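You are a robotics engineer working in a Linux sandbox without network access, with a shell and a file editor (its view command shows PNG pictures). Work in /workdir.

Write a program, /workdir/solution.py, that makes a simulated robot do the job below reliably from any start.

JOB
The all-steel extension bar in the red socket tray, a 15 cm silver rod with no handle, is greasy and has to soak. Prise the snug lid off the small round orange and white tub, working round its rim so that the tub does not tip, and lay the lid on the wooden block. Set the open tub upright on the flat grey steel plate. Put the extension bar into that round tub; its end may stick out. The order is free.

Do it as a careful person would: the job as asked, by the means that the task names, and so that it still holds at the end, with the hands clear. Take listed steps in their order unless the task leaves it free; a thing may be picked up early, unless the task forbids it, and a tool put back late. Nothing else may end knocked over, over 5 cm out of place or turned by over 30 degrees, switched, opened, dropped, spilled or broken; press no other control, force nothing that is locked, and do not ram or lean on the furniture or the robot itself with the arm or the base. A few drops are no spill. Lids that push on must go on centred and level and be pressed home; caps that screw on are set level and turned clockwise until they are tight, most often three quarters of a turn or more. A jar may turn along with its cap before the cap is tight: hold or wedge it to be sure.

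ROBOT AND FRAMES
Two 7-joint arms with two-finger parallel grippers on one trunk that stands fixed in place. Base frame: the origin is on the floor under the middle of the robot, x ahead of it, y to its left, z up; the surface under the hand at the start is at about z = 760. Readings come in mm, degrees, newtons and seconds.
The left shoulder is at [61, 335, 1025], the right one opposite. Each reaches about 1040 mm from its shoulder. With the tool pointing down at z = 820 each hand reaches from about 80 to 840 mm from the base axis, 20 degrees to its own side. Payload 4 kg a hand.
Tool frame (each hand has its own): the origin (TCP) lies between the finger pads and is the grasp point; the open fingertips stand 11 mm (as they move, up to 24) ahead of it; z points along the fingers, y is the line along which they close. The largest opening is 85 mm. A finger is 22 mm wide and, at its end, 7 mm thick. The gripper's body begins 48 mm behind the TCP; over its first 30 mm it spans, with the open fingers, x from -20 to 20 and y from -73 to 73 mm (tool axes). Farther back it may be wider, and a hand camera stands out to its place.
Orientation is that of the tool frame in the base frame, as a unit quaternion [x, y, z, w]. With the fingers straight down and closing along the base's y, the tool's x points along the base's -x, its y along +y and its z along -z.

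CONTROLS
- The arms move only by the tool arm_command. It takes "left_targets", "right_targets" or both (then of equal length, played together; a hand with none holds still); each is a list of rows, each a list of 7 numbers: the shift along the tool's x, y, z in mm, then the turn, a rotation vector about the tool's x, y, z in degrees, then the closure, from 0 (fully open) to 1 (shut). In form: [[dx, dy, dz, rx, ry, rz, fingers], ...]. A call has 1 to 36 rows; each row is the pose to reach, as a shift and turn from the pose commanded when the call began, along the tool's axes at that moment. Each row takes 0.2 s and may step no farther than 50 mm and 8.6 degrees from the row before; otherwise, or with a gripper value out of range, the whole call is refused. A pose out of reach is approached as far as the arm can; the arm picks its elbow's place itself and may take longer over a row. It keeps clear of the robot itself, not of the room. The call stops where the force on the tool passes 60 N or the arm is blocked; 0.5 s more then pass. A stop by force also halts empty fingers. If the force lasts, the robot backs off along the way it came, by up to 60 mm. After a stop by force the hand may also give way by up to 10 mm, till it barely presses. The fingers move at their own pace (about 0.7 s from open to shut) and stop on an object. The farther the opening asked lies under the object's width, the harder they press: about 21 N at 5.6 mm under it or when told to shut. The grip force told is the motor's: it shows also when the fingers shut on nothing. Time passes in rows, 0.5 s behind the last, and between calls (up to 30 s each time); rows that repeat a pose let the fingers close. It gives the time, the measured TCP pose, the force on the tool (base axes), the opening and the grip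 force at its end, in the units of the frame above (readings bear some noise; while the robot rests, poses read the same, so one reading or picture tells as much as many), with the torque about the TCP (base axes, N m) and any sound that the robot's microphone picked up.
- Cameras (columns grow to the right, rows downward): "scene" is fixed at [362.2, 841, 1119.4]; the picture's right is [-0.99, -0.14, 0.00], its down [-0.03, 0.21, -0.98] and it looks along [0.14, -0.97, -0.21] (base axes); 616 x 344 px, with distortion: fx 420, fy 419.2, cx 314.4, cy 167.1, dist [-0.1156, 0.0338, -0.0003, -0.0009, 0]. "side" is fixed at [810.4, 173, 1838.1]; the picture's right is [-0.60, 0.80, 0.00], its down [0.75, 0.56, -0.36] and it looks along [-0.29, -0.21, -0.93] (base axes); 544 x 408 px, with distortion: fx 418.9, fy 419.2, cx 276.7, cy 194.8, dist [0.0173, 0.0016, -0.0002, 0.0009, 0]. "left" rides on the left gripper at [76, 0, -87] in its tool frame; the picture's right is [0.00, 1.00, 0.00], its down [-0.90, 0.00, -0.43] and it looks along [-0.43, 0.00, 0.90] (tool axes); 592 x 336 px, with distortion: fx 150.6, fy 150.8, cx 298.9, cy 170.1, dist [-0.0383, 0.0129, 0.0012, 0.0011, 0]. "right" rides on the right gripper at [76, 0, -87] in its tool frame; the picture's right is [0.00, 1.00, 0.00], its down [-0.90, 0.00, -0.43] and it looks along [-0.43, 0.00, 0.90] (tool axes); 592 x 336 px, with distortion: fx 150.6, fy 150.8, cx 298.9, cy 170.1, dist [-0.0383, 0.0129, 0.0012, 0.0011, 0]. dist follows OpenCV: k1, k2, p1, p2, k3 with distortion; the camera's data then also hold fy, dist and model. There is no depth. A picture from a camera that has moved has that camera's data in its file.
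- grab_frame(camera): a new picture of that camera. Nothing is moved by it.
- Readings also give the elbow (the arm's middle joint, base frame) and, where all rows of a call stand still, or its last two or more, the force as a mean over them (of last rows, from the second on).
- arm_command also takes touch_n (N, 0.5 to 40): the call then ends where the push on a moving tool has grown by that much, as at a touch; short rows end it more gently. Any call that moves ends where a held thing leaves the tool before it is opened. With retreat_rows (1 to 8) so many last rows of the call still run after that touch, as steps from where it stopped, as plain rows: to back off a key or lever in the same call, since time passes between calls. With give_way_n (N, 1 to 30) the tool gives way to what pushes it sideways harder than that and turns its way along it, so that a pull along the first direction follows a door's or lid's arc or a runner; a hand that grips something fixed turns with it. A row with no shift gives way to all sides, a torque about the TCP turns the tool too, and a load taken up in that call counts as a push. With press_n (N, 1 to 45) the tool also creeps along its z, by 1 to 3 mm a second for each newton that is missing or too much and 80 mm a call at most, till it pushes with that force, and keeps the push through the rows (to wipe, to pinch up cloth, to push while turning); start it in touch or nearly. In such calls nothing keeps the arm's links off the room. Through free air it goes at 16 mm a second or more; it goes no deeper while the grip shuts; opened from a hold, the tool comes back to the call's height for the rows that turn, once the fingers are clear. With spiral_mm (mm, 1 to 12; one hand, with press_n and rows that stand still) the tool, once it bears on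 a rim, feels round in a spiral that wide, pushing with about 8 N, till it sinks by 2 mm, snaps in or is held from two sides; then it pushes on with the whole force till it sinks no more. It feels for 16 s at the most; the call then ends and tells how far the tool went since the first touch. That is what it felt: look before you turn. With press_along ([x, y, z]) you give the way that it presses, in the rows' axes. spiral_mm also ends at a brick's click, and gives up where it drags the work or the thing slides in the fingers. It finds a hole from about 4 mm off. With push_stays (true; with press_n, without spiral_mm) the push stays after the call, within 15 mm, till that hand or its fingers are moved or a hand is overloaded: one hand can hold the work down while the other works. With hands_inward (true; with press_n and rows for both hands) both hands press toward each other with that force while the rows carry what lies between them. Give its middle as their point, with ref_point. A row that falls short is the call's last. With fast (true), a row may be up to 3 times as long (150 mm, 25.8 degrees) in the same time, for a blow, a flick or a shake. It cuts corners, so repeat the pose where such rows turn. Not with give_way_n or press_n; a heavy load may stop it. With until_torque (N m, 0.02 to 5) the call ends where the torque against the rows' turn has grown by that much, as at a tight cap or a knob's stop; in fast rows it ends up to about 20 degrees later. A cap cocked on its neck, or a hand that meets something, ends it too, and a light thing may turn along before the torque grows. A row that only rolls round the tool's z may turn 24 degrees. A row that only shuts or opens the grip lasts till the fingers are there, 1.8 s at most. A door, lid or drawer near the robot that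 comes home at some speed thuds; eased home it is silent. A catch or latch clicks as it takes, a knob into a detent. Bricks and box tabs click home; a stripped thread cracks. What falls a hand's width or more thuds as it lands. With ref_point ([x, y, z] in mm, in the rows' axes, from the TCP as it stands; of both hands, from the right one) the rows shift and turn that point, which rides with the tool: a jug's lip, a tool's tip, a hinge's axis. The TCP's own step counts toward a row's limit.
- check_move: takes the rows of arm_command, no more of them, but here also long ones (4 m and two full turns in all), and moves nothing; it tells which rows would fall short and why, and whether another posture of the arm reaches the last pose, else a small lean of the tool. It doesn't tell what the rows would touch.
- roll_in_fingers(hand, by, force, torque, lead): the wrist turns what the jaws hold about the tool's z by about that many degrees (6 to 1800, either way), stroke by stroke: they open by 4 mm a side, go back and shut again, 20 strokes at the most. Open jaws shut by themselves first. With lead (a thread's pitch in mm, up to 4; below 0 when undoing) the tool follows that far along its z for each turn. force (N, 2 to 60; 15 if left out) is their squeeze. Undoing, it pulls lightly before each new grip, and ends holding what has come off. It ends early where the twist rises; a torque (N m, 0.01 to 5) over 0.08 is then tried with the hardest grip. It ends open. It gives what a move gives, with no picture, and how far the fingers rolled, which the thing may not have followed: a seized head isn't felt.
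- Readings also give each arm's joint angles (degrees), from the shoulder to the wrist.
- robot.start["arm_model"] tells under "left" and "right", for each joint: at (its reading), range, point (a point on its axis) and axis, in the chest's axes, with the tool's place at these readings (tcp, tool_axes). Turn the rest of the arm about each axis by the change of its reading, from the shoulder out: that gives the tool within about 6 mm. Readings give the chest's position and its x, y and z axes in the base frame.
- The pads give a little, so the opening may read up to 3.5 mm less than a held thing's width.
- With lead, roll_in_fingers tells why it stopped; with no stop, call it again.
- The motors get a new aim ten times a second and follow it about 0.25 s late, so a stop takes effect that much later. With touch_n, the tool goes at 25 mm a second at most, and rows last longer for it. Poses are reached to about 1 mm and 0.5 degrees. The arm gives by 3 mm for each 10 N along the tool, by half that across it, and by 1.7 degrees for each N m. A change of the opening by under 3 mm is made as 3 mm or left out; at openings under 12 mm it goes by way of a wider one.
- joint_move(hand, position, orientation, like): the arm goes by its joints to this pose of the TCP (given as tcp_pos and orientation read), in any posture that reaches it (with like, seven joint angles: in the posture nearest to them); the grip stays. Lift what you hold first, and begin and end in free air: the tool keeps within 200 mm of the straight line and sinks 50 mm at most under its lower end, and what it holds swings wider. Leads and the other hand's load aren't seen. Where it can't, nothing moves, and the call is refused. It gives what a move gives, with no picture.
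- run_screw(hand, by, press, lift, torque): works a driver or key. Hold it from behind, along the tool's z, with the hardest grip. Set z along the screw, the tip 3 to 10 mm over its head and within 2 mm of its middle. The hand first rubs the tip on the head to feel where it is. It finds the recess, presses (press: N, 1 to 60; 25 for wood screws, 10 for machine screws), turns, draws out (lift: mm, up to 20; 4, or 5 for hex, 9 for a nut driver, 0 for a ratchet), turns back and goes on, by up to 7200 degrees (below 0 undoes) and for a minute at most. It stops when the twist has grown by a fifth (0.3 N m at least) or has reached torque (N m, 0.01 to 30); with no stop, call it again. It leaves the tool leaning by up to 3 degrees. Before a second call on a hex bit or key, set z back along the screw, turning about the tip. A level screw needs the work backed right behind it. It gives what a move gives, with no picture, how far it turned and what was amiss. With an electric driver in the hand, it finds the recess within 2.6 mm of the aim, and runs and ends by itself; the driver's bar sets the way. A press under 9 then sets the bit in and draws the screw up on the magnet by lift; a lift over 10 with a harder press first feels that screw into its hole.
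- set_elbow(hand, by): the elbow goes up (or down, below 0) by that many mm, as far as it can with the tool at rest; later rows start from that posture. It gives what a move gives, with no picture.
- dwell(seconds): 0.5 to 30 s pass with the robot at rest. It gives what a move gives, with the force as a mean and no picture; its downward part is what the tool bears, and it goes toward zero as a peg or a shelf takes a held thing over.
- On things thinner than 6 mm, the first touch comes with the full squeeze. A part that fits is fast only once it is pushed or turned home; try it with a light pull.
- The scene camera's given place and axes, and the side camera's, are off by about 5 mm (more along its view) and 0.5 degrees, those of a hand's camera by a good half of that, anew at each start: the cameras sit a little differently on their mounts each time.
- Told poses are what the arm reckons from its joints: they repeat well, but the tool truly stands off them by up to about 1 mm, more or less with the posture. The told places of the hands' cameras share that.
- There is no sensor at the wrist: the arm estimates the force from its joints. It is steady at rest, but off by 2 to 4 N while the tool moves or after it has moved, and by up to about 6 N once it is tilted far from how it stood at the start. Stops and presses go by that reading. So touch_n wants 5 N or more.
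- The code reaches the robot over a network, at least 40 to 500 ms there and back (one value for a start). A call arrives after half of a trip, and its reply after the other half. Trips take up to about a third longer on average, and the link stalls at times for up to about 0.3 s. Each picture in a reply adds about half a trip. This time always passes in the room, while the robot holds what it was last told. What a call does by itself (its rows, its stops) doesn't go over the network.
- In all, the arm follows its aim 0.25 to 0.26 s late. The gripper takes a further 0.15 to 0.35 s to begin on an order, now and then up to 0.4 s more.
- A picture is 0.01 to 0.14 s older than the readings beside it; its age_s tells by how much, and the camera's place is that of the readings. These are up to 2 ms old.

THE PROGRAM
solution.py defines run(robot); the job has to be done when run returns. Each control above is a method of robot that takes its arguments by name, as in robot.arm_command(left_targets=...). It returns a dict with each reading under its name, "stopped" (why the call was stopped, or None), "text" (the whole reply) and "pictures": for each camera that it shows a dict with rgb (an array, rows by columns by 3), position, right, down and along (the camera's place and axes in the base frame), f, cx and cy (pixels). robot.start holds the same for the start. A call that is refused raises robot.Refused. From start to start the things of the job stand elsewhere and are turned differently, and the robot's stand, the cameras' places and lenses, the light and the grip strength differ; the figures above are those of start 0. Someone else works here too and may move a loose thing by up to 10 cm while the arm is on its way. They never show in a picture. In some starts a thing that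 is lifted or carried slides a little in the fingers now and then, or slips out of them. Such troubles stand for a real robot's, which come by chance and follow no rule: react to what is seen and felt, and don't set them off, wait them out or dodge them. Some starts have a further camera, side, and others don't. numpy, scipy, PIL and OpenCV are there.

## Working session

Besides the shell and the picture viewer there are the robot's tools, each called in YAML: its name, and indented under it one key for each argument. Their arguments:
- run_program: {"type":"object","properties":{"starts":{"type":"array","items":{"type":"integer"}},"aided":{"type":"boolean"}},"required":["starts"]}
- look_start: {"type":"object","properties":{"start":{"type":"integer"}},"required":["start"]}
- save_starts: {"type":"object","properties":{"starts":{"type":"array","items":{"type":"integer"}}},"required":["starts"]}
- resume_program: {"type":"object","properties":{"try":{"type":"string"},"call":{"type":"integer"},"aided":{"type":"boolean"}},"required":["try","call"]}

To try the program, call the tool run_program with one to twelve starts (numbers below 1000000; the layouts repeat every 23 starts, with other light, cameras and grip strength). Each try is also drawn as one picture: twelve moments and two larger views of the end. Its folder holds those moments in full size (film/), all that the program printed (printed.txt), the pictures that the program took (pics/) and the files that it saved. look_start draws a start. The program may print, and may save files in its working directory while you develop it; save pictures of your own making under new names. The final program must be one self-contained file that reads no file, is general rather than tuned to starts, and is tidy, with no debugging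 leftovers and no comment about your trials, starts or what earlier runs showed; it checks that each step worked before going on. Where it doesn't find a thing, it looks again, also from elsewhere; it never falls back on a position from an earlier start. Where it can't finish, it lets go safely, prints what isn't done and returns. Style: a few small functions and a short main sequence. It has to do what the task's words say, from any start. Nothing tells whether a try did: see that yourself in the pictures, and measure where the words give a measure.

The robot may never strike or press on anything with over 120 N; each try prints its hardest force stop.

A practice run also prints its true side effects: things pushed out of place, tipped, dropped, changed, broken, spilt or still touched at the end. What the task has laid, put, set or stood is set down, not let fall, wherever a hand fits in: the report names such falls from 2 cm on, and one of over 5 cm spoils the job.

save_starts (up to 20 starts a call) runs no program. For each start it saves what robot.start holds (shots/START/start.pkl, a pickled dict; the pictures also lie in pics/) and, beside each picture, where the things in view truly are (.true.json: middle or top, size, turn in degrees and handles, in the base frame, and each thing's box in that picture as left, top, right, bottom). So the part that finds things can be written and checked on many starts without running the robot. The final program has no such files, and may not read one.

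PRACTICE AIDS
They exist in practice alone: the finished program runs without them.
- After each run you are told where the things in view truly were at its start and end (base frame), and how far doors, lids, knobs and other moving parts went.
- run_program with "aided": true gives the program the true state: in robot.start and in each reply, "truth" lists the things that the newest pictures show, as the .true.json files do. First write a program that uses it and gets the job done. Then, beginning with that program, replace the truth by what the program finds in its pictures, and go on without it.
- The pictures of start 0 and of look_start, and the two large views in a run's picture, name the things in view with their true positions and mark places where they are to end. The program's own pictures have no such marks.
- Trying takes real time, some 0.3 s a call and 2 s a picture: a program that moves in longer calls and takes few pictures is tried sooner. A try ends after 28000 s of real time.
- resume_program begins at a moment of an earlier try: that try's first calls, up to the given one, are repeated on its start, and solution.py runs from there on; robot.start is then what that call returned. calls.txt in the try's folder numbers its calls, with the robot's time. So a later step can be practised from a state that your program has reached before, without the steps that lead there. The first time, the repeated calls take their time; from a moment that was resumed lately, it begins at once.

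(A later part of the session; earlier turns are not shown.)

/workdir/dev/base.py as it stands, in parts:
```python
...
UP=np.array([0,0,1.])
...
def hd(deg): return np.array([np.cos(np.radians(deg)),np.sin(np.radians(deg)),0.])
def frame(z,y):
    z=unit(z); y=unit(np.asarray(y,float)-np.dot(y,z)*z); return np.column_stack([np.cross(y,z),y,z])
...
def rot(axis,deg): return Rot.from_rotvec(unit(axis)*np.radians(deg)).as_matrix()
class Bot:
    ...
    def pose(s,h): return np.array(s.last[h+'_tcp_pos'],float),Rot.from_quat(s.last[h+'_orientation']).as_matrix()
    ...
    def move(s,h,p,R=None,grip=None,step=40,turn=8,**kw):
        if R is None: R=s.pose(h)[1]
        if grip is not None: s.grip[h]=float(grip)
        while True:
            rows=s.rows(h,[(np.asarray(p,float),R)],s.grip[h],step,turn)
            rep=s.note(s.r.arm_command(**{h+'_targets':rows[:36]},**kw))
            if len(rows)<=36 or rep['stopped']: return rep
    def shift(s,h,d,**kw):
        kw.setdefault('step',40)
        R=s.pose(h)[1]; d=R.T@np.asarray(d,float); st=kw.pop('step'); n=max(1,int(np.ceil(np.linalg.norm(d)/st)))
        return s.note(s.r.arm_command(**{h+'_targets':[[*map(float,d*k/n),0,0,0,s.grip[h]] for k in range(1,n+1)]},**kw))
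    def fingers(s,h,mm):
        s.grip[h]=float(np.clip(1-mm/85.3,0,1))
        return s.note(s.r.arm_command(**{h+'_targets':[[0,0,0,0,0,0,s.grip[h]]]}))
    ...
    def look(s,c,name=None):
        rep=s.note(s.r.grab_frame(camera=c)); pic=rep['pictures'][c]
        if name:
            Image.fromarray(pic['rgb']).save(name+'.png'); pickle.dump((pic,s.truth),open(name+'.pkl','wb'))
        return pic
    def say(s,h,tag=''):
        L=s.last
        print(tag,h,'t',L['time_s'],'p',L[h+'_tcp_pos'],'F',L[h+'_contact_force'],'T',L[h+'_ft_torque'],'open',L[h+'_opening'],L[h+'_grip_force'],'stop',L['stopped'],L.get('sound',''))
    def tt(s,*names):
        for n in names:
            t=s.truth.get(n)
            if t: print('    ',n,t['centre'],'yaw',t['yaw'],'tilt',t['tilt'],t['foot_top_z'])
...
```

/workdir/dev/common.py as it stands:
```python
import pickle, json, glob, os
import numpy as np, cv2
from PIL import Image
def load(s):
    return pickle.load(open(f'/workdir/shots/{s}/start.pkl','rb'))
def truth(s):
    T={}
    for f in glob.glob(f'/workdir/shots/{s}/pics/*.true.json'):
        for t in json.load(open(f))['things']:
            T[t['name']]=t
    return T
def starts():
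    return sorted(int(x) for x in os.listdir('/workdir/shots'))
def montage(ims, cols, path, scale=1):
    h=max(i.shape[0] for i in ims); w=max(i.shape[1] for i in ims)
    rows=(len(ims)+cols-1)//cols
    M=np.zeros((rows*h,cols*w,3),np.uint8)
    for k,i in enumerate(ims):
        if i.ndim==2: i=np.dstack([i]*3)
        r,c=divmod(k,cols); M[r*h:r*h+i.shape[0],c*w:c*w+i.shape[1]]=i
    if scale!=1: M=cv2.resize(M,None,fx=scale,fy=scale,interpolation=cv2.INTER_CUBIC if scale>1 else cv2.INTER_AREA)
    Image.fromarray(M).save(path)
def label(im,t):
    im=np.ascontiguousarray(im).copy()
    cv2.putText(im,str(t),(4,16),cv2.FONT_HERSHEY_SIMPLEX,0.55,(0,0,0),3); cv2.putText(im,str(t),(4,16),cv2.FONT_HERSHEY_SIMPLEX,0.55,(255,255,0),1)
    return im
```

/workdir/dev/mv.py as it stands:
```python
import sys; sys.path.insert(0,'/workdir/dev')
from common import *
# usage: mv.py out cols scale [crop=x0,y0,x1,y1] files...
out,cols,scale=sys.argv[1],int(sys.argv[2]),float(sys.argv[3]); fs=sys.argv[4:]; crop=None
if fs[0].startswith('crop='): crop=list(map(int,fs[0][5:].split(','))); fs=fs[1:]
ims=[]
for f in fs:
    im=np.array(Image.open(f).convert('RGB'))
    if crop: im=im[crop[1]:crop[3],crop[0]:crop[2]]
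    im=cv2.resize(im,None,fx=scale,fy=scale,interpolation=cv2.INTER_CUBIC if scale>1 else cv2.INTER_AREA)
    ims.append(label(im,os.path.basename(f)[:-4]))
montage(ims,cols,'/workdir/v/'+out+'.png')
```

View /workdir/v/a.png

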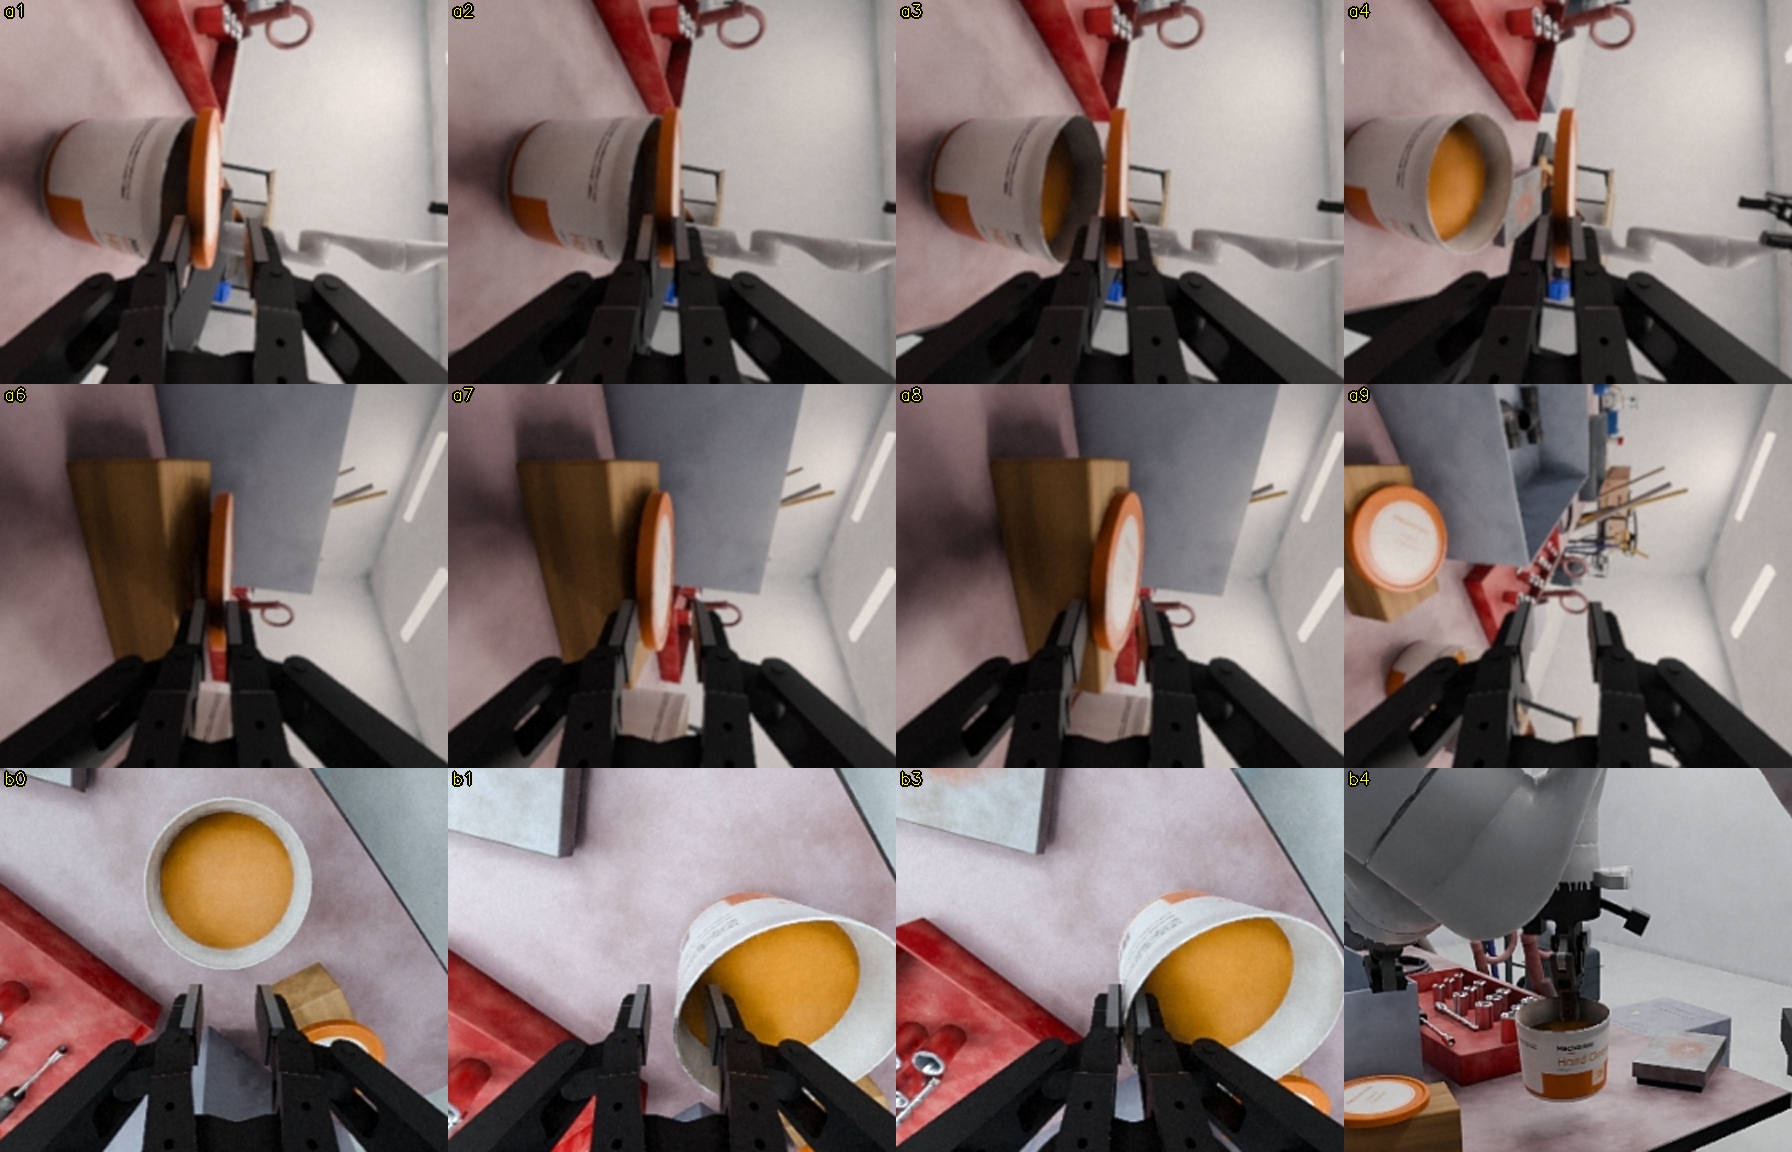

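```bash
cd /workdir; tail -3 runs/005_start0/calls.txt; cat > dev/e4.py <<'EOF'
def run(robot):
    b=Bot(robot)
    b.look('side'); b.look('right')
    c=np.array(b.truth['hand cleaner tub']['centre']); c[2]=0
    bar=np.array([749,-226,773.]); a=hd(135)
    R=frame([0,0,-1],hd(45)); w=28
    g=bar+a*20; g[2]=767+24
    b.move('right',b.pose('right')[0]+UP*50,grip=1-w/85.3)
    b.move('right',g+UP*150,R); b.say('right')
    b.move('right',g+UP*50,R); b.say('right')
    b.move('right',g,R,step=8,touch_n=10); b.say('right')
    b.look('right','a0'); b.tt('extension bar')
    b.fingers('right',0); b.say('right')
    b.shift('right',UP*60,step=10); b.say('right')
    b.look('right','a1'); b.tt('extension bar')
    b.shift('right',UP*110); b.say('right')
    # female end (at -a) down by 60 degrees
    R2=rot(np.cross(UP,-a),60)@R
    print(R2)
    end=R.T@(bar-a*75+[0,0,-1]-g)
    b.move('right',c-a*20+UP*900-R2@end,R2); b.say('right')
    b.look('right','a2'); b.tt('extension bar')
    b.look('scene','a3')
    b.shift('right',-UP*135,step=5,touch_n=6); b.say('right'); print(b.pose('right')[0]+R2@end)
    b.look('right','a4'); b.tt('extension bar','hand cleaner tub')
    b.look('scene','a5')
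    b.fingers('right',30); b.say('right')
    b.look('right','a6'); b.tt('extension bar','hand cleaner tub')
    b.shift('right',UP*100-a*30,step=10); b.say('right')
    b.look('right','a7'); b.tt('extension bar','hand cleaner tub')
    b.look('scene','a8')
EOF
cat dev/base.py dev/e4.py > solution.py
```

```text
38 60.0 s arm_command
39 62.7 s arm_command
40 64.3 s arm_command
```

resume_program:
  try: "runs/005_start0"
  call: 40
  aided: true

```text
start 0: the program ran to its end; ended at 95 s after 22 calls; force stops 0; side effects: none; picture: runs/006_start0/film.png
truly, at the start (base frame, mm): lid middle [497.0, 119.0, 848.0], turned -132.0 degrees; oak bench block middle [675.0, 235.0, 790.0], turned 32.0 degrees; hand cleaner tub middle [497.0, 119.0, 805.0], turned -132.0 degrees; surface plate middle [360.0, -59.0, 777.0], turned -104.0 degrees; extension bar middle [749.0, -226.0, 773.0], turned 135.0 degrees
truly, at the end (base frame, mm): lid middle [680.0, 231.0, 825.0], turned -93.0 degrees; oak bench block middle [675.0, 235.0, 790.0], turned 32.0 degrees; hand cleaner tub middle [497.0, 118.0, 805.0], turned -132.0 degrees; surface plate middle [360.0, -59.0, 777.0], turned -104.0 degrees; extension bar middle [478.0, 135.0, 829.0], turned 137.0 degrees; drive socket middle [627.0, -137.0, 786.0], turned 45.0 degrees; drive socket middle [623.0, -183.0, 786.0], turned 45.0 degrees; castor wheel middle [870.0, 148.0, 816.0], turned 44.0 degrees; drive socket middle [619.0, -230.0, 786.0], turned 45.0 degrees; drive socket middle [691.0, -200.0, 785.0], turned 45.0 degrees; drive socket middle [687.0, -247.0, 785.0], turned 45.0 degrees; socket tray middle [735.0, -212.0, 782.0], turned 45.0 degrees; nut driver middle [792.0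, -184.0, 779.0], turned 133.0 degrees
 right t 69.1 p [734.5, -212.4, 942.7] F [0.5, -0.2, -0.1] T [-0.09, 0.19, -0.02] open 26.7 0.1 stop None 
 right t 70.5 p [735.0, -213.0, 840.4] F [0.5, 0.3, 0.0] T [-0.1, 0.0, 0.06] open 26.7 0.1 stop None 
 right t 73.2 p [734.8, -211.6, 791.1] F [1.3, -0.6, 1.1] T [0.09, 0.02, 0.11] open 26.7 0.1 stop None 
     extension bar [749.0, -226.0, 773.0] yaw 135.0 tilt 0 [764.0, 783.0]
 right t 74.8 p [734.8, -211.5, 791.3] F [1.0, -0.3, 1.0] T [0.06, -0.08, 0.09] open 11.3 20.9 stop None 
 right t 76.7 p [735.0, -211.2, 851.0] F [0.1, -0.5, -2.0] T [0.11, 0.12, 0.1] open 11.3 21.4 stop None 
     extension bar [751.0, -226.0, 833.0] yaw 135.0 tilt 1 [823.0, 842.0]
 right t 78.5 p [735.1, -212.2, 960.8] F [-0.7, -1.1, -0.5] T [-0.02, 0.19, 0.0] open 11.3 20.4 stop None 
[[-3.53553391e-01  7.07106781e-01 -6.12372436e-01]
 [ 3.53553391e-01  7.07106781e-01  6.12372436e-01]
 [ 8.66025404e-01 -5.16354536e-17 -5.00000000e-01]]
 right t 81.6 p [489.6, 126.0, 992.3] F [-0.5, -1.3, -1.8] T [0.1, 0.04, -0.1] open 11.3 20.9 stop None 
     extension bar [486.0, 131.0, 965.0] yaw 135.0 tilt 60 [895.0, 1035.0]
 right t 88.4 p [489.2, 126.3, 859.9] F [-2.2, -2.8, 3.1] T [0.18, -0.08, 0.03] open 11.3 21.1 stop None 
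[511.15249583 104.34750417 768.12758664]
     extension bar [486.0, 131.0, 833.0] yaw 135.0 tilt 60 [763.0, 903.0]
     hand cleaner tub [498.0, 118.0, 805.0] yaw -132.0 tilt 0 [760.0, 849.0]
 right t 90.5 p [489.5, 125.3, 857.1] F [0.0, -2.2, -1.0] T [0.26, 0.21, 0.24] open 30.4 0.0 stop None 
     extension bar [478.0, 135.0, 829.0] yaw 137.0 tilt 53 [763.0, 894.0]
     hand cleaner tub [497.0, 118.0, 805.0] yaw -132.0 tilt 0 [760.0, 849.0]
 right t 93.8 p [510.7, 104.1, 957.9] F [-1.5, -2.8, -1.5] T [0.4, 0.21, -0.43] open 30.4 0.1 stop None 
     extension bar [478.0, 135.0, 829.0] yaw 137.0 tilt 53 [763.0, 894.0]
     hand cleaner tub [497.0, 118.0, 805.0] yaw -132.0 tilt 0 [760.0, 849.0]
```

```bash
cd /workdir; R=runs/006_start0; python3 dev/mv.py a 4 1.6 crop=160,50,440,290 $R/a{0,1,2,3,4,5,7,8}.png
```

```text
(no output)
```

View /workdir/v/a.png

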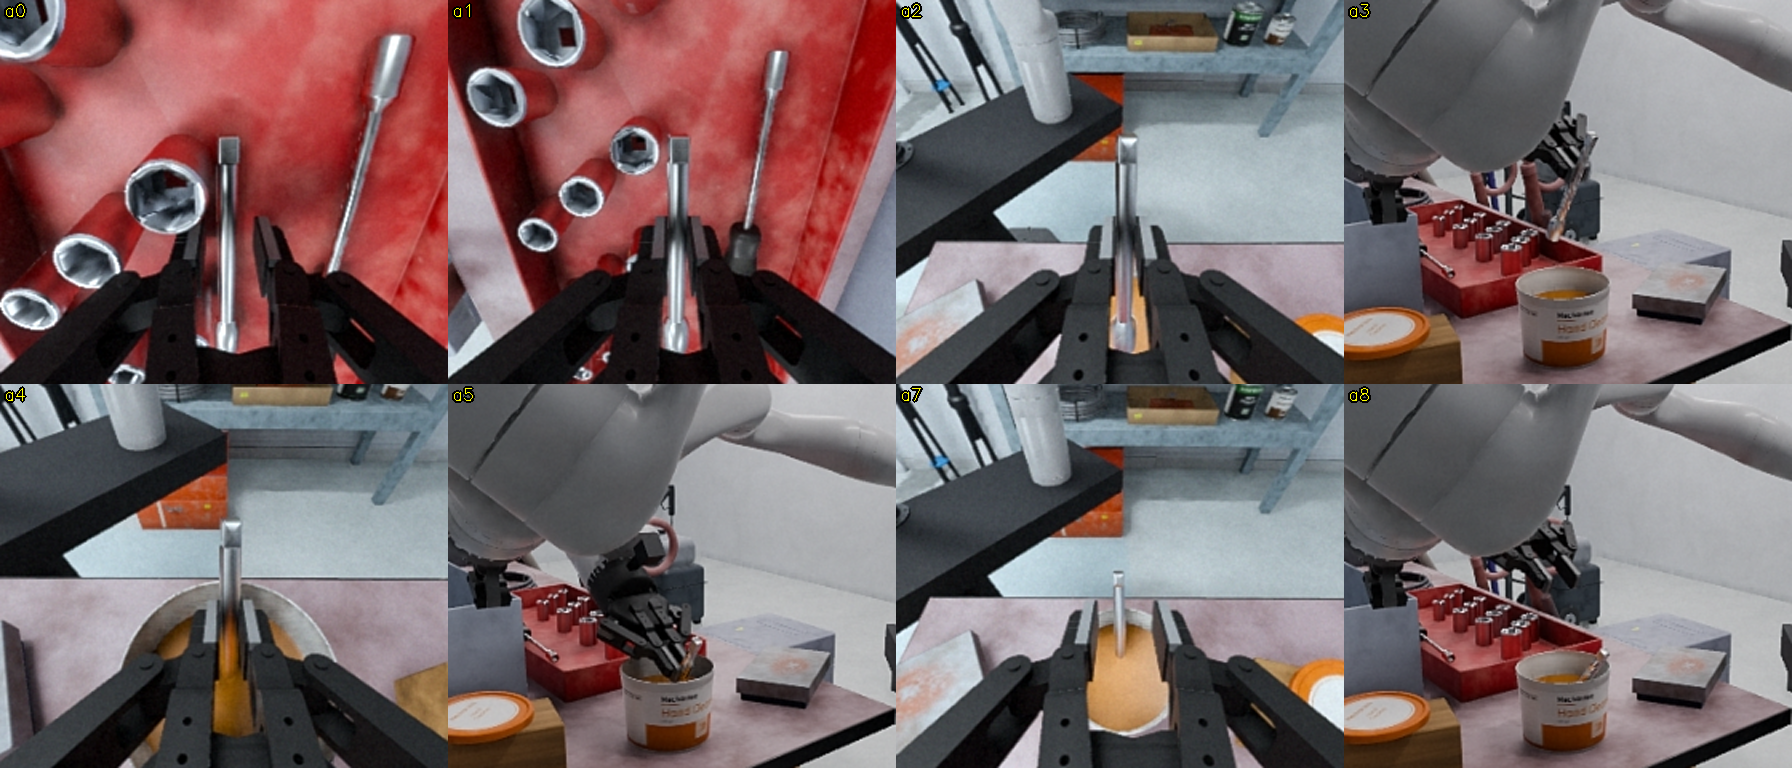

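save_starts:
  starts: [23,24,25,26,27,28,29,30,31,32,33,34,48,71,94,49,51,53,55,57]

```text
shots/23: start.pkl, pics/000_scene.true.json, pics/000_right.true.json, pics/000_left.true.json, pics/000_side.true.json
shots/24: start.pkl, pics/000_scene.true.json, pics/000_right.true.json, pics/000_left.true.json, pics/000_side.true.json
shots/25: start.pkl, pics/000_scene.true.json, pics/000_right.true.json, pics/000_left.true.json, pics/000_side.true.json
shots/26: start.pkl, pics/000_scene.true.json, pics/000_right.true.json, pics/000_left.true.json, pics/000_side.true.json
shots/27: start.pkl, pics/000_scene.true.json, pics/000_right.true.json, pics/000_left.true.json, pics/000_side.true.json
shots/28: start.pkl, pics/000_scene.true.json, pics/000_right.true.json, pics/000_left.true.json, pics/000_side.true.json
shots/29: start.pkl, pics/000_scene.true.json, pics/000_right.true.json, pics/000_left.true.json, pics/000_side.true.json
shots/30: start.pkl, pics/000_scene.true.json, pics/000_right.true.json, pics/000_left.true.json, pics/000_side.true.json
shots/31: start.pkl, pics/000_scene.true.json, pics/000_right.true.json, pics/000_left.true.json, pics/000_side.true.json
shots/32: start.pkl, pics/000_scene.true.json, pics/000_right.true.json, pics/000_left.true.json, pics/000_side.true.json
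shots/33: start.pkl, pics/000_scene.true.json, pics/000_right.true.json, pics/000_left.true.json, pics/000_side.true.json
shots/34: start.pkl, pics/000_scene.true.json, pics/000_right.true.json, pics/000_left.true.json, pics/000_side.true.json
shots/48: start.pkl, pics/000_scene.true.json, pics/000_right.true.json, pics/000_left.true.json, pics/000_side.true.json
shots/71: start.pkl, pics/000_scene.true.json, pics/000_right.true.json, pics/000_left.true.json, pics/000_side.true.json
shots/94: start.pkl, pics/000_scene.true.json, pics/000_right.true.json, pics/000_left.true.json, pics/000_side.true.json
shots/49: start.pkl, pics/000_scene.true.json, pics/000_right.true.json, pics/000_left.true.json, pics/000_side.true.json
shots/51: start.pkl, pics/000_scene.true.json, pics/000_right.true.json, pics/000_left.true.json, pics/000_side.true.json
shots/53: start.pkl, pics/000_scene.true.json, pics/000_right.true.json, pics/000_left.true.json, pics/000_side.true.json
shots/55: start.pkl, pics/000_scene.true.json, pics/000_right.true.json, pics/000_left.true.json, pics/000_side.true.json
shots/57: start.pkl, pics/000_scene.true.json, pics/000_right.true.json, pics/000_left.true.json, pics/000_side.true.json
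```

```bash
cd /workdir/dev; cat > t2.py <<'EOF'
from common import *
np.set_printoptions(precision=2,suppress=True,linewidth=220)
def project(pic,P):
    d=np.asarray(P,float)-pic['position']; z=d@pic['along']; x=d@pic['right']/z; y=d@pic['down']/z
    k1,k2,p1,p2,k3=pic['dist']; r2=x*x+y*y; g=1+r2*(k1+r2*(k2+r2*k3))
    return np.stack([pic['cx']+pic['f']*(x*g+2*p1*x*y+p2*(r2+2*x*x)),pic['cy']+pic['fy']*(y*g+p1*(r2+2*y*y)+2*p2*x*y)],-1)
def hd(a): return np.array([np.cos(np.radians(a)),np.sin(np.radians(a)),0])
rows={}
for s in starts():
    d=load(s);T=truth(s)
    if s>22: print(s,list(d['pictures']),d['pictures']['left']['f'],[(n[:5],T[n]['centre'],T[n]['yaw']) for n in ('lid','extension bar') if n in T])
    for cam in ('left','right'):
        pic=d['pictures'][cam]; im=pic['rgb'].astype(float)+4
        def samp(P):
            uv=np.round(project(pic,P)).astype(int); ok=(uv[:,0]>=0)&(uv[:,0]<592)&(uv[:,1]>=0)&(uv[:,1]<190)
            return np.median(im[uv[ok,1],uv[ok,0]],0) if ok.sum()>len(P)/3 else None
        def ring(c,r,z): return np.array([[c[0],c[1],z]+hd(a)*r for a in range(0,360,15)])
        L=np.log(im); br=im.max(2)
        ch=np.dstack([L[...,0]-L[...,1],L[...,2]-L[...,1]])
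        m=(br>70)&(br<252)
        wb=np.median(ch[m],0)
        bar=T.get('extension bar'); 
        S={'lid':ring(T['lid']['centre'],50,852),'label':ring(T['lid']['centre'],25,852),'block':ring(T['oak bench block']['centre'],32,820),'plate':ring(T['surface plate']['centre'],43,794),'rust':ring(T['surface plate']['centre'],15,794),'bench':ring(T['surface plate']['centre'],115,760)}
        if bar:
            a=hd(bar['yaw']); n=hd(bar['yaw']-90); c=np.array(bar['centre'])
            S['tray']=ring(c+a*180+n*30,25,765); S['bin']=np.array([c+a*272+n*k+[0,0,h] for k in range(210,400,20) for h in (50,90)])
        for k,P in S.items():
            v=samp(P)
            if v is not None: l=np.log(v); rows.setdefault(k,[]).append([l[0]-l[1]-wb[0],l[2]-l[1]-wb[1],v.max()])
        rows.setdefault('wb',[]).append([*wb,np.median(br[m])])
for k,v in rows.items(): print(k,len(v),*np.percentile(np.array(v),[0,10,50,90,100],axis=0).T)
EOF
python3 t2.py
```

```text
23 ['scene', 'right', 'left', 'side'] 150.6 [('lid', [497.0, 119.0, 848.0], -132.0), ('exten', [749.0, -226.0, 773.0], 135.0)]
24 ['scene', 'right', 'left', 'side'] 150.6 [('lid', [507.0, 167.0, 848.0], 62.0), ('exten', [749.0, -226.0, 773.0], 135.0)]
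25 ['scene', 'right', 'left', 'side'] 150.6 [('lid', [304.0, -48.0, 848.0], 106.0), ('exten', [790.0, -130.0, 773.0], -180.0)]
26 ['scene', 'right', 'left', 'side'] 150.6 [('lid', [610.0, 249.0, 848.0], -146.0), ('exten', [749.0, -226.0, 773.0], 135.0)]
27 ['scene', 'right', 'left', 'side'] 150.6 [('lid', [522.0, 221.0, 848.0], -130.0), ('exten', [785.0, -191.0, 773.0], 135.0)]
28 ['scene', 'right', 'left', 'side'] 150.6 [('lid', [624.0, 148.0, 848.0], 67.0), ('exten', [749.0, -297.0, 773.0], 135.0)]
29 ['scene', 'right', 'left', 'side'] 150.6 [('lid', [520.0, 147.0, 848.0], 62.0), ('exten', [785.0, -191.0, 773.0], 135.0)]
30 ['scene', 'right', 'left', 'side'] 150.6 [('lid', [523.0, 237.0, 848.0], 112.0), ('exten', [749.0, -226.0, 773.0], 135.0)]
31 ['scene', 'right', 'left', 'side'] 150.6 [('lid', [534.0, 131.0, 848.0], 67.0), ('exten', [785.0, -191.0, 773.0], 135.0)]
32 ['scene', 'right', 'left', 'side'] 150.6 [('lid', [545.0, 200.0, 848.0], 155.0), ('exten', [749.0, -226.0, 773.0], 135.0)]
33 ['scene', 'right', 'left', 'side'] 150.6 [('lid', [561.0, 149.0, 848.0], -175.0), ('exten', [785.0, -262.0, 773.0], 135.0)]
34 ['scene', 'right', 'left', 'side'] 150.6 [('lid', [462.0, 74.0, 848.0], 42.0), ('exten', [714.0, -262.0, 773.0], 135.0)]
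48 ['scene', 'right', 'left', 'side'] 150.6 [('lid', [304.0, -48.0, 848.0], 106.0), ('exten', [790.0, -130.0, 773.0], -180.0)]
49 ['scene', 'right', 'left', 'side'] 150.6 [('lid', [610.0, 249.0, 848.0], -146.0), ('exten', [749.0, -226.0, 773.0], 135.0)]
51 ['scene', 'right', 'left', 'side'] 150.6 [('lid', [624.0, 148.0, 848.0], 67.0), ('exten', [749.0, -297.0, 773.0], 135.0)]
53 ['scene', 'right', 'left', 'side'] 150.6 [('lid', [523.0, 237.0, 848.0], 112.0), ('exten', [749.0, -226.0, 773.0], 135.0)]
55 ['scene', 'right', 'left', 'side'] 150.6 [('lid', [545.0, 200.0, 848.0], 155.0), ('exten', [749.0, -226.0, 773.0], 135.0)]
57 ['scene', 'right', 'left', 'side'] 150.6 [('lid', [462.0, 73.0, 848.0], 42.0), ('exten', [714.0, -262.0, 773.0], 135.0)]
71 ['scene', 'right', 'left', 'side'] 150.6 [('lid', [304.0, -48.0, 848.0], 106.0), ('exten', [790.0, -130.0, 773.0], 180.0)]
94 ['scene', 'right', 'left', 'side'] 150.6 [('lid', [304.0, -48.0, 848.0], 106.0), ('exten', [790.0, -130.0, 773.0], 180.0)]
lid 54 [0.23 0.32 0.43 0.52 0.56] [-0.8  -0.74 -0.42 -0.22 -0.11] [171.   192.45 218.   232.4  254.  ]
label 52 [0.01 0.01 0.03 0.05 0.1 ] [-0.04 -0.03 -0.01  0.01  0.01] [182.   198.05 221.5  241.9  259.  ]
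plate 64 [0.01 0.03 0.06 0.08 0.1 ] [-0.03 -0.02 -0.01  0.    0.01] [116.   143.65 170.   207.35 259.  ]
rust 64 [0.11 0.14 0.22 0.28 0.33] [-0.14 -0.1  -0.07 -0.04 -0.02] [136.  153.3 179.  209.7 259. ]
bench 64 [-0.04  0.03  0.09  0.13  0.14] [-0.04 -0.01  0.01  0.02  0.03] [138.5  164.3  186.   211.85 258.  ]
wb 64 [-0.11 -0.07 -0.04 -0.    0.04] [-0.03 -0.02  0.01  0.04  0.07] [137.  153.6 174.5 192.7 210. ]
tray 26 [0.37 0.49 0.76 0.99 1.13] [-0.06 -0.05 -0.03  0.    0.03] [147.  166.  185.  212.5 218. ]
block 9 [0.19 0.2  0.21 0.23 0.23] [-0.39 -0.38 -0.32 -0.27 -0.27] [151.  160.2 183.  198.7 209.5]
bin 10 [-0.06 -0.06 -0.03 -0.01 -0.01] [0.09 0.09 0.11 0.11 0.12] [113.   120.65 133.   160.35 163.5 ]
```

```bash
cd /workdir; mkdir -p src; cat > src/a_geom.py <<'EOF'
from collections import namedtuple

import cv2
import numpy as np
from scipy.optimize import least_squares
from scipy.spatial.transform import Rotation

# Lengths are in mm, angles in degrees, places in the base frame.
BENCH = 760.0
TUB_RADIUS, TUB_FOOT, TUB_HEIGHT = 55.0, 49.0, 89.0
LID_RADIUS, LID_HEIGHT, LID_SEAT = 59.0, 10.0, 83.0
BLOCK, PLATE, TRAY, BIN = (160, 80, 60), (150, 100, 34), (480, 240, 48), (500, 340, 160)
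BAR_LENGTH, BAR_WIDTH = 150.0, 12.5
WIDEST, FINGER = 85.3, 11.0
CAMERA = np.array([76.0, 0.0, -87.0])
CRUISE = BENCH + 230
UP = np.array([0.0, 0.0, 1.0])

Box = namedtuple("Box", "foot yaw size")


class Unfinished(Exception):
    """A step that cannot be done."""


# ---------------------------------------------------------------- geometry

def heading(degrees):
    a = np.radians(degrees)
    return np.stack([np.cos(a), np.sin(a), np.zeros_like(a)], -1)


def bearing(vector):
    return np.degrees(np.arctan2(vector[1], vector[0]))


def wrap(degrees, period=360):
    return (degrees + period / 2) % period - period / 2


def at(point, z):
    return np.array([point[0], point[1], z], float)


def apart(a, b):
    return np.hypot(a[0] - b[0], a[1] - b[1])


def turn(vector):
    return Rotation.from_rotvec(vector, degrees=True).as_matrix()


def upright(camera_side, lean=0.0):
    """Tool axes for fingers down, the camera on the given side, the fingers swung that way by lean."""
    x = heading(camera_side)
    return np.column_stack([x, np.cross(-UP, x), -UP]) @ turn([0, lean, 0])


def sideways(side, pitch):
    """Tool axes for a hand that comes from the given side, one finger above the other."""
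    return upright(side - 90) @ turn([pitch - 90, 0, 0])


def fingertip(opening):
    """How far the fingertips stand ahead of the TCP."""
    return np.sqrt(57.15 ** 2 - (opening / 2 - 5.7) ** 2) - 32.7


def clearance(pos, axes, boxes, opening=30.0):
    """Smallest gap between the hand, taken as a set of balls, and the bench or the boxes."""
    balls = np.array([(0, 0, -110, 45), (0, 0, -170, 48), (0, 0, -240, 50), (0, 0, -310, 70),
                      (*CAMERA, 26), (65, 0, -160, 40), (-50, 0, -110, 28)]
                     + [(0, s * y, z, r) for s in (-1, 1)
                        for y, z, r in ((44 + opening / 10, -62, 22), (opening / 2 + 12, -18, 16))])
    centres = pos + balls[:, :3] @ axes.T
    gaps = [centres[:, 2] - BENCH]
    for box in boxes:
        local = (centres - box.foot - UP * box.size[2] / 2) @ turn(UP * box.yaw)
        gaps.append(np.linalg.norm(np.maximum(abs(local) - np.array(box.size) / 2, 0), axis=1))
    return np.min(np.array(gaps) - balls[:, 3])


EOF
cat > src/c_hand.py <<'EOF'
# ---------------------------------------------------------------- the hands

class Hand:
    """One arm with its gripper and camera, moved by poses in the base frame."""

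    def __init__(self, robot, name):
        self.robot, self.name, self.reply = robot, name, robot.start
        self.asked = self.opening
        self.mount = np.zeros(6)
        model = robot.start["arm_model"][name]
        self.roll_sense = np.sign(np.dot(model["axis"][6], model["tool_axes"][2]))

    pos = property(lambda self: np.array(self.reply[self.name + "_tcp_pos"]))
    axes = property(lambda self: Rotation.from_quat(self.reply[self.name + "_orientation"]).as_matrix())
    opening = property(lambda self: self.reply[self.name + "_opening"])
    lift = property(lambda self: self.reply[self.name + "_contact_force"][2])

    def rows(self, poses, step, swing):
        """Rows through the poses; each is (place, axes) and may add the opening to reach there."""
        rows, origin, base = [], self.pos, self.axes
        here, axes, opening = origin, base, self.asked
        for there, goal, *wanted in poses:
            spin = Rotation.from_matrix(axes.T @ goal).as_rotvec(degrees=True)
            count = int(max(np.linalg.norm(there - here) / step, np.linalg.norm(spin) / swing)) + 1
            wanted = wanted[0] if wanted else opening
            for share in np.arange(1, count + 1) / count:
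                rows.append((here + (there - here) * share, axes @ turn(spin * share),
                             opening + (wanted - opening) * share))
            here, axes, opening = there, goal, wanted
        return rows

    def targets(self, rows):
        origin, base = self.pos, self.axes
        return {self.name + "_targets": [
            [*(base.T @ (pos - origin)).tolist(),
             *Rotation.from_matrix(base.T @ axes).as_rotvec(degrees=True).tolist(),
             float(np.clip(1 - opening / WIDEST, 0, 1))] for pos, axes, opening in rows]}

    def reaches(self, poses):
        rows = self.rows(poses, 300, 45)
        return "short" not in self.robot.check_move(**self.targets(rows))["text"]

    def follow(self, poses, step=35, swing=7.5, **options):
        """Move through the poses; tell whether the move ran to its end."""
        rows = self.rows(poses, step, swing)
        calls = len(rows) // 21 + 1 if step > 20 else len(rows) // 36 + 1
        for part in np.array_split(np.arange(len(rows)), calls):
            self.reply = self.robot.arm_command(**self.targets([rows[i] for i in part]), **options)
            self.asked = rows[part[-1]][2]
            if self.reply["stopped"] or np.linalg.norm(self.pos - rows[part[-1]][0]) > 8:
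                return False
        return True

    def go(self, pos, step=35, **options):
        return self.follow([(pos, self.axes)], step, **options)

    def grip(self, opening):
        self.asked = opening
        self.reply = self.robot.arm_command(
            **{self.name + "_targets": [[0, 0, 0, 0, 0, 0, float(np.clip(1 - opening / WIDEST, 0, 1))]]})

    def route(self, pos, axes, height, then=()):
        """A way to a pose over the given height, rolling the way the wrist allows; None if there is none."""
        start, top = at(self.pos, max(self.pos[2], height)), at(pos, max(pos[2], height))
        x, y, z, w = Rotation.from_matrix(self.axes.T @ axes).as_quat()
        roll = wrap(2 * np.degrees(np.arctan2(z, w)))
        tilt = Rotation.from_matrix(axes @ turn([0, 0, -roll]) @ self.axes.T).as_rotvec(degrees=True)
        wrist = self.reply[self.name + "_joint angles"][6]
        ways = sorted((roll, roll - np.copysign(360, roll)), key=lambda r: abs(r) + 2 * abs(wrist + self.roll_sense * r))
        for way in ways:
            poses = [(start + (top - start) * s, turn(tilt * s) @ self.axes @ turn([0, 0, way * s]))
                     for s in np.linspace(0, 1, 2 + int(abs(way) // 60))] + [(pos, axes)]
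            if self.reaches(poses + list(then)):
                return poses
        return None

    def travel(self, pos, axes, height=CRUISE):
        poses = self.route(pos, axes, height)
        return poses is not None and self.follow(poses)

    def park(self):
        side = 1 if self.name == "left" else -1
        pos = np.array([380.0, 360.0 * side, BENCH + 340])
        return any(self.travel(pos, upright(180 + side * roll)) for roll in (45, 0, 90))

    def look(self):
        """A picture from this hand's camera, its place corrected by what is known of the mount."""
        self.reply = self.robot.grab_frame(camera=self.name)
        return dict(self.reply["pictures"][self.name], tool=self.axes, opening=self.opening)


EOF
cat > dev/aided.py <<'EOF'
import pickle, time
T={}; LOG=[]
def note(rep):
    for t in rep.get('truth',[]) or []: T[t['name']]=t
def snap(hand,tag):
    pic=hand.look(); note(hand.reply)
    seen={t['name']:t for t in hand.reply.get('truth',[])}
    LOG.append((tag,pic,dict(T),list(seen),hand.pos))
    s=' '.join('%s%s t%s'%(n[:3],[int(v) for v in seen[n]['centre']],seen[n]['tilt']) for n in ('lid','hand cleaner tub','extension bar','oak bench block','surface plate') if n in seen)
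    print(tag,hand.reply['time_s'],'op',hand.opening,'Fz',hand.lift,s)
    return pic
def box(n,size): t=T[n]; return Box(at(t['centre'],t['foot_top_z'][0]),t['yaw'],size)
def must(ok,what):
    if not ok: raise Unfinished(what)
def view(hand,target,side,height,back=0):
    axes=upright(side)
    return hand.travel(target+UP*height+heading(side)*back-axes@CAMERA,axes,height=BENCH+170)
def prise_poses(c,side,pitch):
    axes=sideways(side,pitch); w=30
    def pose(beta,r,z):
        return (c+heading(side+beta)*r+UP*(LID_SEAT+z)-axes@[FINGER*np.sign(beta),-w/2,fingertip(w)],axes)
    return pose
def run(robot):
    note(robot.start)
    try: job(robot)
    except Unfinished as e: print('UNFINISHED',e)
    finally: pickle.dump(LOG,open('log.pkl','wb'))
def job(robot):
    L,R=Hand(robot,'left'),Hand(robot,'right')
    bar=T['extension bar']; a=heading(bar['yaw']); n=heading(bar['yaw']-90); bc=at(bar['centre'],BENCH)
    bin_=Box(bc+a*30+n*350,bar['yaw'],BIN); tray=Box(bc+a*20,bar['yaw'],TRAY)
    L.park()
    must(R.travel(np.array([600.,-80,1130]),upright(180)),'survey'); snap(R,'survey')
    lid=lambda: at(T['lid']['centre'],853)
    for side in (180,90,0):
        must(view(R,lid(),side,170),'rview'); snap(R,'cal')
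    must(view(R,at(T['surface plate']['centre'],794),180,250,20),'pview'); snap(R,'plate')
    R.park()
    must(L.travel(np.array([600.,250,1130]),upright(180)),'survey'); snap(L,'survey')
    must(view(L,at(T['oak bench block']['centre'],820),180,250,20),'bview'); snap(L,'block')
    for side in (180,270,0):
        must(view(L,lid(),side,170),'lview'); snap(L,'cal')
    L.grip(30)
    for attempt in range(3):
        c=at(T['lid']['centre'],BENCH)
        boxes=[bin_,tray,box('oak bench block',BLOCK),box('surface plate',PLATE)]
        options=[]
        for pitch in (18,26):
            for side in range(40,150,10):
                pose=prise_poses(c,side,pitch)
                gap=min(clearance(*pose(b,r,-7),boxes) for b in (-70,-35,0,35,70) for r in (55,75))
                if gap>6: options.append((abs(side-85)+3*pitch-min(gap,25),side,pitch,gap))
        for _,side,pitch,gap in sorted(options):
            pose=prise_poses(c,side,pitch)
            way=L.route(*pose(0,80,-7),BENCH+170,[pose(70,55,-7),pose(-70,55,-7),pose(0,55,60)])
            if way: break
        else: raise Unfinished('no side')
        print('side',side,pitch,round(gap))
        must(L.follow(way),'to side'); snap(L,'side')
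        if apart(T['lid']['centre'],c)<3: break
    print(robot.check_move(**L.targets(L.rows([pose(0,80,0)],300,45)))['text'])
    L.go(pose(0,47,-7)[0],step=2,touch_n=5); print('touch r',round(np.dot(L.pos-pose(0,0,-7)[0],heading(side)),1),L.reply['stopped'],L.reply['left_contact_force'])
    L.go(pose(0,70,-7)[0],step=8); snap(L,'touched'); c=at(T['lid']['centre'],BENCH); pose=prise_poses(c,side,pitch)
    last=0
    for beta in (-70,-35,35,70):
        must(L.follow([pose(b,70,-7) for b in np.linspace(last,beta,4)[1:]],step=20),'round')
        must(L.follow([pose(beta,55.5,-7),pose(beta,55.5,4)],step=3),'prise'); snap(L,'prise%d'%beta)
        L.follow([pose(beta,55.5,-7),pose(beta,70,-7)],step=5); last=beta
    L.follow([pose(b,70,-7) for b in np.linspace(last,0,4)[1:]],step=20)
    must(L.follow([pose(0,55,-7),pose(0,55,20)],step=2.5),'raise'); snap(L,'raised')
    axes=L.axes; p=L.pos-axes[:,1]*10
    L.follow([(p,axes,10)],step=2); L.grip(0); snap(L,'pinched')
    L.go(L.pos+UP*45,step=5); snap(L,'lifted')
    must(L.opening>6,'lid lost')
    held=L.axes.T@(np.array(T['lid']['centre'])-L.pos); print('held',held.round(1))
    for attempt in range(3):
        blk=box('oak bench block',BLOCK); boxes=[bin_,tray,Box(c,0,(110,110,89)),box('surface plate',PLATE),blk]
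        options=[]
        for s in range(60,230,5):
            axes=sideways(s,pitch); phi=np.radians(wrap(s-blk.yaw,180))
            u=np.array([np.cos(phi),np.sin(phi)]); reach=(LID_RADIUS-8)*abs(u)-FINGER*abs(u[::-1])
            need=np.maximum(np.array(BLOCK[:2])/2+4-reach,0); k=np.argmin(need*[1,2])
            off=np.zeros(3); off[k]=need[k]*np.sign(np.dot(turn(UP*blk.yaw)[:,k],heading(s)))
            spot=blk.foot+turn(UP*blk.yaw)@off+UP*(60+5)
            p=spot-axes@held
            gap=clearance(p-UP*2,axes,boxes)
            if gap>3: options.append((need[k]*2+abs(s-side)*0.15-min(gap,15),s,spot,gap))
        for _,s,spot,gap in sorted(options,key=lambda o:o[0]):
            axes=sideways(s,pitch); p=spot-axes@held
            way=L.route(p+UP*45,axes,BENCH+150,[(p,axes),(p+heading(s)*40,axes)])
            if way: break
        else: raise Unfinished('no lay')
        print('lay',s,'off',apart(spot,blk.foot).round(),'gap',round(gap))
        L.follow(way,step=25,swing=6); snap(L,'over block')
        must(L.opening>6,'lid lost')
        if apart(T['oak bench block']['centre'],blk.foot)<3: break
    L.go(p+UP*14,step=5); snap(L,'low')
    L.follow([(L.pos+axes[:,1]*8,axes,26),(p+axes[:,1]*8-UP*14,axes)],step=2.5); snap(L,'laid')
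    L.go(L.pos+heading(s)*35,step=8); snap(L,'back')
    L.grip(85); must(view(L,at(T['oak bench block']['centre'],820),s-90,250,20) or view(L,at(T['oak bench block']['centre'],820),0,250,20),'bview'); snap(L,'lid check')
    L.park()
    # tub
    R.grip(30)
    for attempt in range(3):
        c=at(T['hand cleaner tub']['centre'],BENCH)
        must(view(R,c+UP*89,180,170),'tview'); snap(R,'open tub')
        c=at(T['hand cleaner tub']['centre'],BENCH)
        axes=upright(180); g=c+heading(270)*52.5+UP*85
        R.travel(g+UP*40,axes,BENCH+120); snap(R,'over wall')
        if apart(T['hand cleaner tub']['centre'],c)<3: break
    R.go(g,step=8); f0=R.lift; R.grip(0); snap(R,'wall')
    R.go(g+UP*15,step=3); snap(R,'tub up')
    for attempt in range(3):
        plate=box('surface plate',PLATE); d=at(R.pos,0)-heading(270)*52.5-at(plate.foot,0); d/=np.linalg.norm(d)
        p=plate.foot+UP*34+(g-c)
        R.go(at(R.pos,p[2]+16),step=8)
        R.go(p+UP*16+d*130,step=15); snap(R,'near plate')
        R.go(p+UP*16,step=15); snap(R,'over plate')
        if apart(T['surface plate']['centre'],plate.foot)<3: break
    R.go(p,step=2); snap(R,'tub down')
    R.grip(30); R.go(R.pos+UP*60,step=10)
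    must(view(R,at(T['hand cleaner tub']['centre'],883),180,170),'tview'); snap(R,'tub check')
    # bar
    R.grip(28)
    for attempt in range(3):
        bar=T['extension bar']; a=heading(bar['yaw']); bc=np.array(bar['centre'])
        must(view(R,bc,bar['yaw'],260,20),'barview'); snap(R,'bar far')
        bar=T['extension bar']; a=heading(bar['yaw']); bc=np.array(bar['centre'])
        axes=upright(bar['yaw']); g=at(bc+a*18,767+24)
        R.travel(g+UP*65,axes,BENCH+100); snap(R,'bar near')
        if apart(T['extension bar']['centre'],bc)<3: break
    R.go(g,step=8,touch_n=10); R.grip(0); snap(R,'bar held')
    R.go(g+UP*70,step=10); snap(R,'bar up')
    end=axes.T@(bc-a*75-g)
    for attempt in range(3):
        c=at(T['hand cleaner tub']['centre'],BENCH+34)
        for s in (120,135,105,150,90,165,180):
            axes=upright(s,47); p=c-heading(s)*36+UP*9-axes@end
            way=R.route(p+UP*105,axes,BENCH+230,[(p,axes),(p-axes[:,2]*60,axes)])
            if way: break
        else: raise Unfinished('no dip')
        print('dip',s,'gap',round(clearance(p,axes,[bin_,tray])))
        R.follow(way,step=25,swing=6); snap(R,'over tub')
        if apart(T['hand cleaner tub']['centre'],c)<3: break
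    R.go(p-UP*3,step=5,touch_n=6); print(R.reply['stopped'],(R.pos-p).round(1)); snap(R,'dipped')
    R.grip(28); R.go(R.pos-axes[:,2]*70,step=10); snap(R,'released')
    R.grip(85); view(R,c+UP*89,180,200); snap(R,'bar check')
    R.park()
EOF
cat src/a_geom.py src/c_hand.py dev/aided.py > solution.py
```

```text
(no output)
```

run_program:
  starts: [0]
  aided: true

```text
start 0: the program crashed; ended at 6 s after 5 calls; force stops 0; side effects: none; picture: runs/008_start0/film.png
truly, at the start (base frame, mm): lid middle [497.0, 119.0, 848.0], turned -132.0 degrees; oak bench block middle [675.0, 235.0, 790.0], turned 32.0 degrees; hand cleaner tub middle [497.0, 119.0, 805.0], turned -132.0 degrees; surface plate middle [360.0, -59.0, 777.0], turned -104.0 degrees; extension bar middle [749.0, -226.0, 773.0], turned 135.0 degrees
truly, at the end (base frame, mm): lid middle [497.0, 119.0, 848.0], turned -132.0 degrees; oak bench block middle [675.0, 235.0, 790.0], turned 32.0 degrees; hand cleaner tub middle [497.0, 119.0, 805.0], turned -132.0 degrees; surface plate middle [360.0, -59.0, 777.0], turned -104.0 degrees; extension bar middle [749.0, -226.0, 773.0], turned 135.0 degrees; drive socket middle [627.0, -137.0, 786.0], turned 45.0 degrees; drive socket middle [623.0, -183.0, 786.0], turned 45.0 degrees; drive socket middle [619.0, -230.0, 786.0], turned 45.0 degrees; drive socket middle [691.0, -200.0, 785.0], turned 45.0 degrees; drive socket middle [687.0, -247.0, 785.0], turned 45.0 degrees; socket tray middle [735.0, -212.0, 782.0], turned 45.0 degrees; nut driver middle [792.0, -184.0, 779.0], turned 133.0 degrees; drive socket middle [682.0, -294.0, 784.0], turned 45.0 degrees; drive socket middle [754.0, -264.0, 784.0],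 turned 45.0 degrees; drive socket middle [750.0, -311.0, 784.0], turned 45.0 degrees
Traceback (most recent call last):
  File "solution.py", line 198, in run
    try: job(robot)
         ~~~^^^^^^^
  File "solution.py", line 206, in job
    must(R.travel(np.array([600.,-80,1130]),upright(180)),'survey'); snap(R,'survey')
                                                                     ~~~~^^^^^^^^^^^^
  File "solution.py", line 179, in snap
    pic=hand.look(); note(hand.reply)
  File "solution.py", line 171, in look
    return dict(self.reply["pictures"][self.name], tool=self.axes, opening=self.opening)
                                                        ^^^^^^^^^
  File "solution.py", line 96, in <lambda>
    axes = property(lambda self: Rotation.from_quat(self.reply[self.name + "_orientation"]).as_matrix())
                                                    ~~~~~~~~~~^^^^^^^^^^^^^^^^^^^^^^^^^^^^
KeyError: 'right_orientation'
```

```bash
cd /workdir; python3 - <<'EOF'
s=open('src/c_hand.py').read()
s=s.replace('''        self.reply = self.robot.grab_frame(camera=self.name)
        return dict(self.reply["pictures"][self.name], tool=self.axes, opening=self.opening)''','''        self.shot = self.robot.grab_frame(camera=self.name)
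        return dict(self.shot["pictures"][self.name], tool=self.axes, opening=self.opening)''')
open('src/c_hand.py','w').write(s)
s=open('dev/aided.py').read()
s=s.replace("note(hand.reply)","note(hand.shot)").replace("hand.reply.get('truth'","hand.shot.get('truth'")
s=s.replace("    print(tag,hand.reply","    LINES.append(' '.join(map(str,(tag,hand.reply").replace("hand.lift,s)\n","hand.lift,s))))\n")
s=s.replace("T={}; LOG=[]","T={}; LOG=[]; LINES=[]\nimport builtins\ndef print(*a): LINES.append(' '.join(map(str,a)))")
s=s.replace("print('UNFINISHED',e)","print('UNFINISHED',e); builtins.print('UNFINISHED',e)").replace("open('log.pkl','wb'))","open('log.pkl','wb')); open('lines.txt','w').write('\\n'.join(LINES)+'\\n')")
open('dev/aided.py','w').write(s)
EOF
cat src/a_geom.py src/c_hand.py dev/aided.py > solution.py
```

```text
(no output)
```

run_program:
  starts: [0]
  aided: true

```text
start 0: the program ran to its end; ended at 94 s after 67 calls; force stops 0; side effects: none; picture: runs/009_start0/film.png
truly, at the start (base frame, mm): lid middle [497.0, 119.0, 848.0], turned -132.0 degrees; oak bench block middle [675.0, 235.0, 790.0], turned 32.0 degrees; hand cleaner tub middle [497.0, 119.0, 805.0], turned -132.0 degrees; surface plate middle [360.0, -59.0, 777.0], turned -104.0 degrees; extension bar middle [749.0, -226.0, 773.0], turned 135.0 degrees
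truly, at the end (base frame, mm): lid middle [498.0, 112.0, 852.0], turned -134.0 degrees; oak bench block middle [675.0, 235.0, 790.0], turned 32.0 degrees; hand cleaner tub middle [497.0, 114.0, 805.0], turned -133.0 degrees; surface plate middle [360.0, -59.0, 777.0], turned -104.0 degrees; extension bar middle [749.0, -226.0, 773.0], turned 135.0 degrees; drive socket middle [627.0, -137.0, 786.0], turned 45.0 degrees; castor wheel middle [870.0, 148.0, 816.0], turned 44.0 degrees; drive socket middle [619.0, -230.0, 786.0], turned 45.0 degrees; drive socket middle [623.0, -183.0, 786.0], turned 45.0 degrees; drive socket middle [682.0, -294.0, 784.0], turned 45.0 degrees
UNFINISHED lid lost
```

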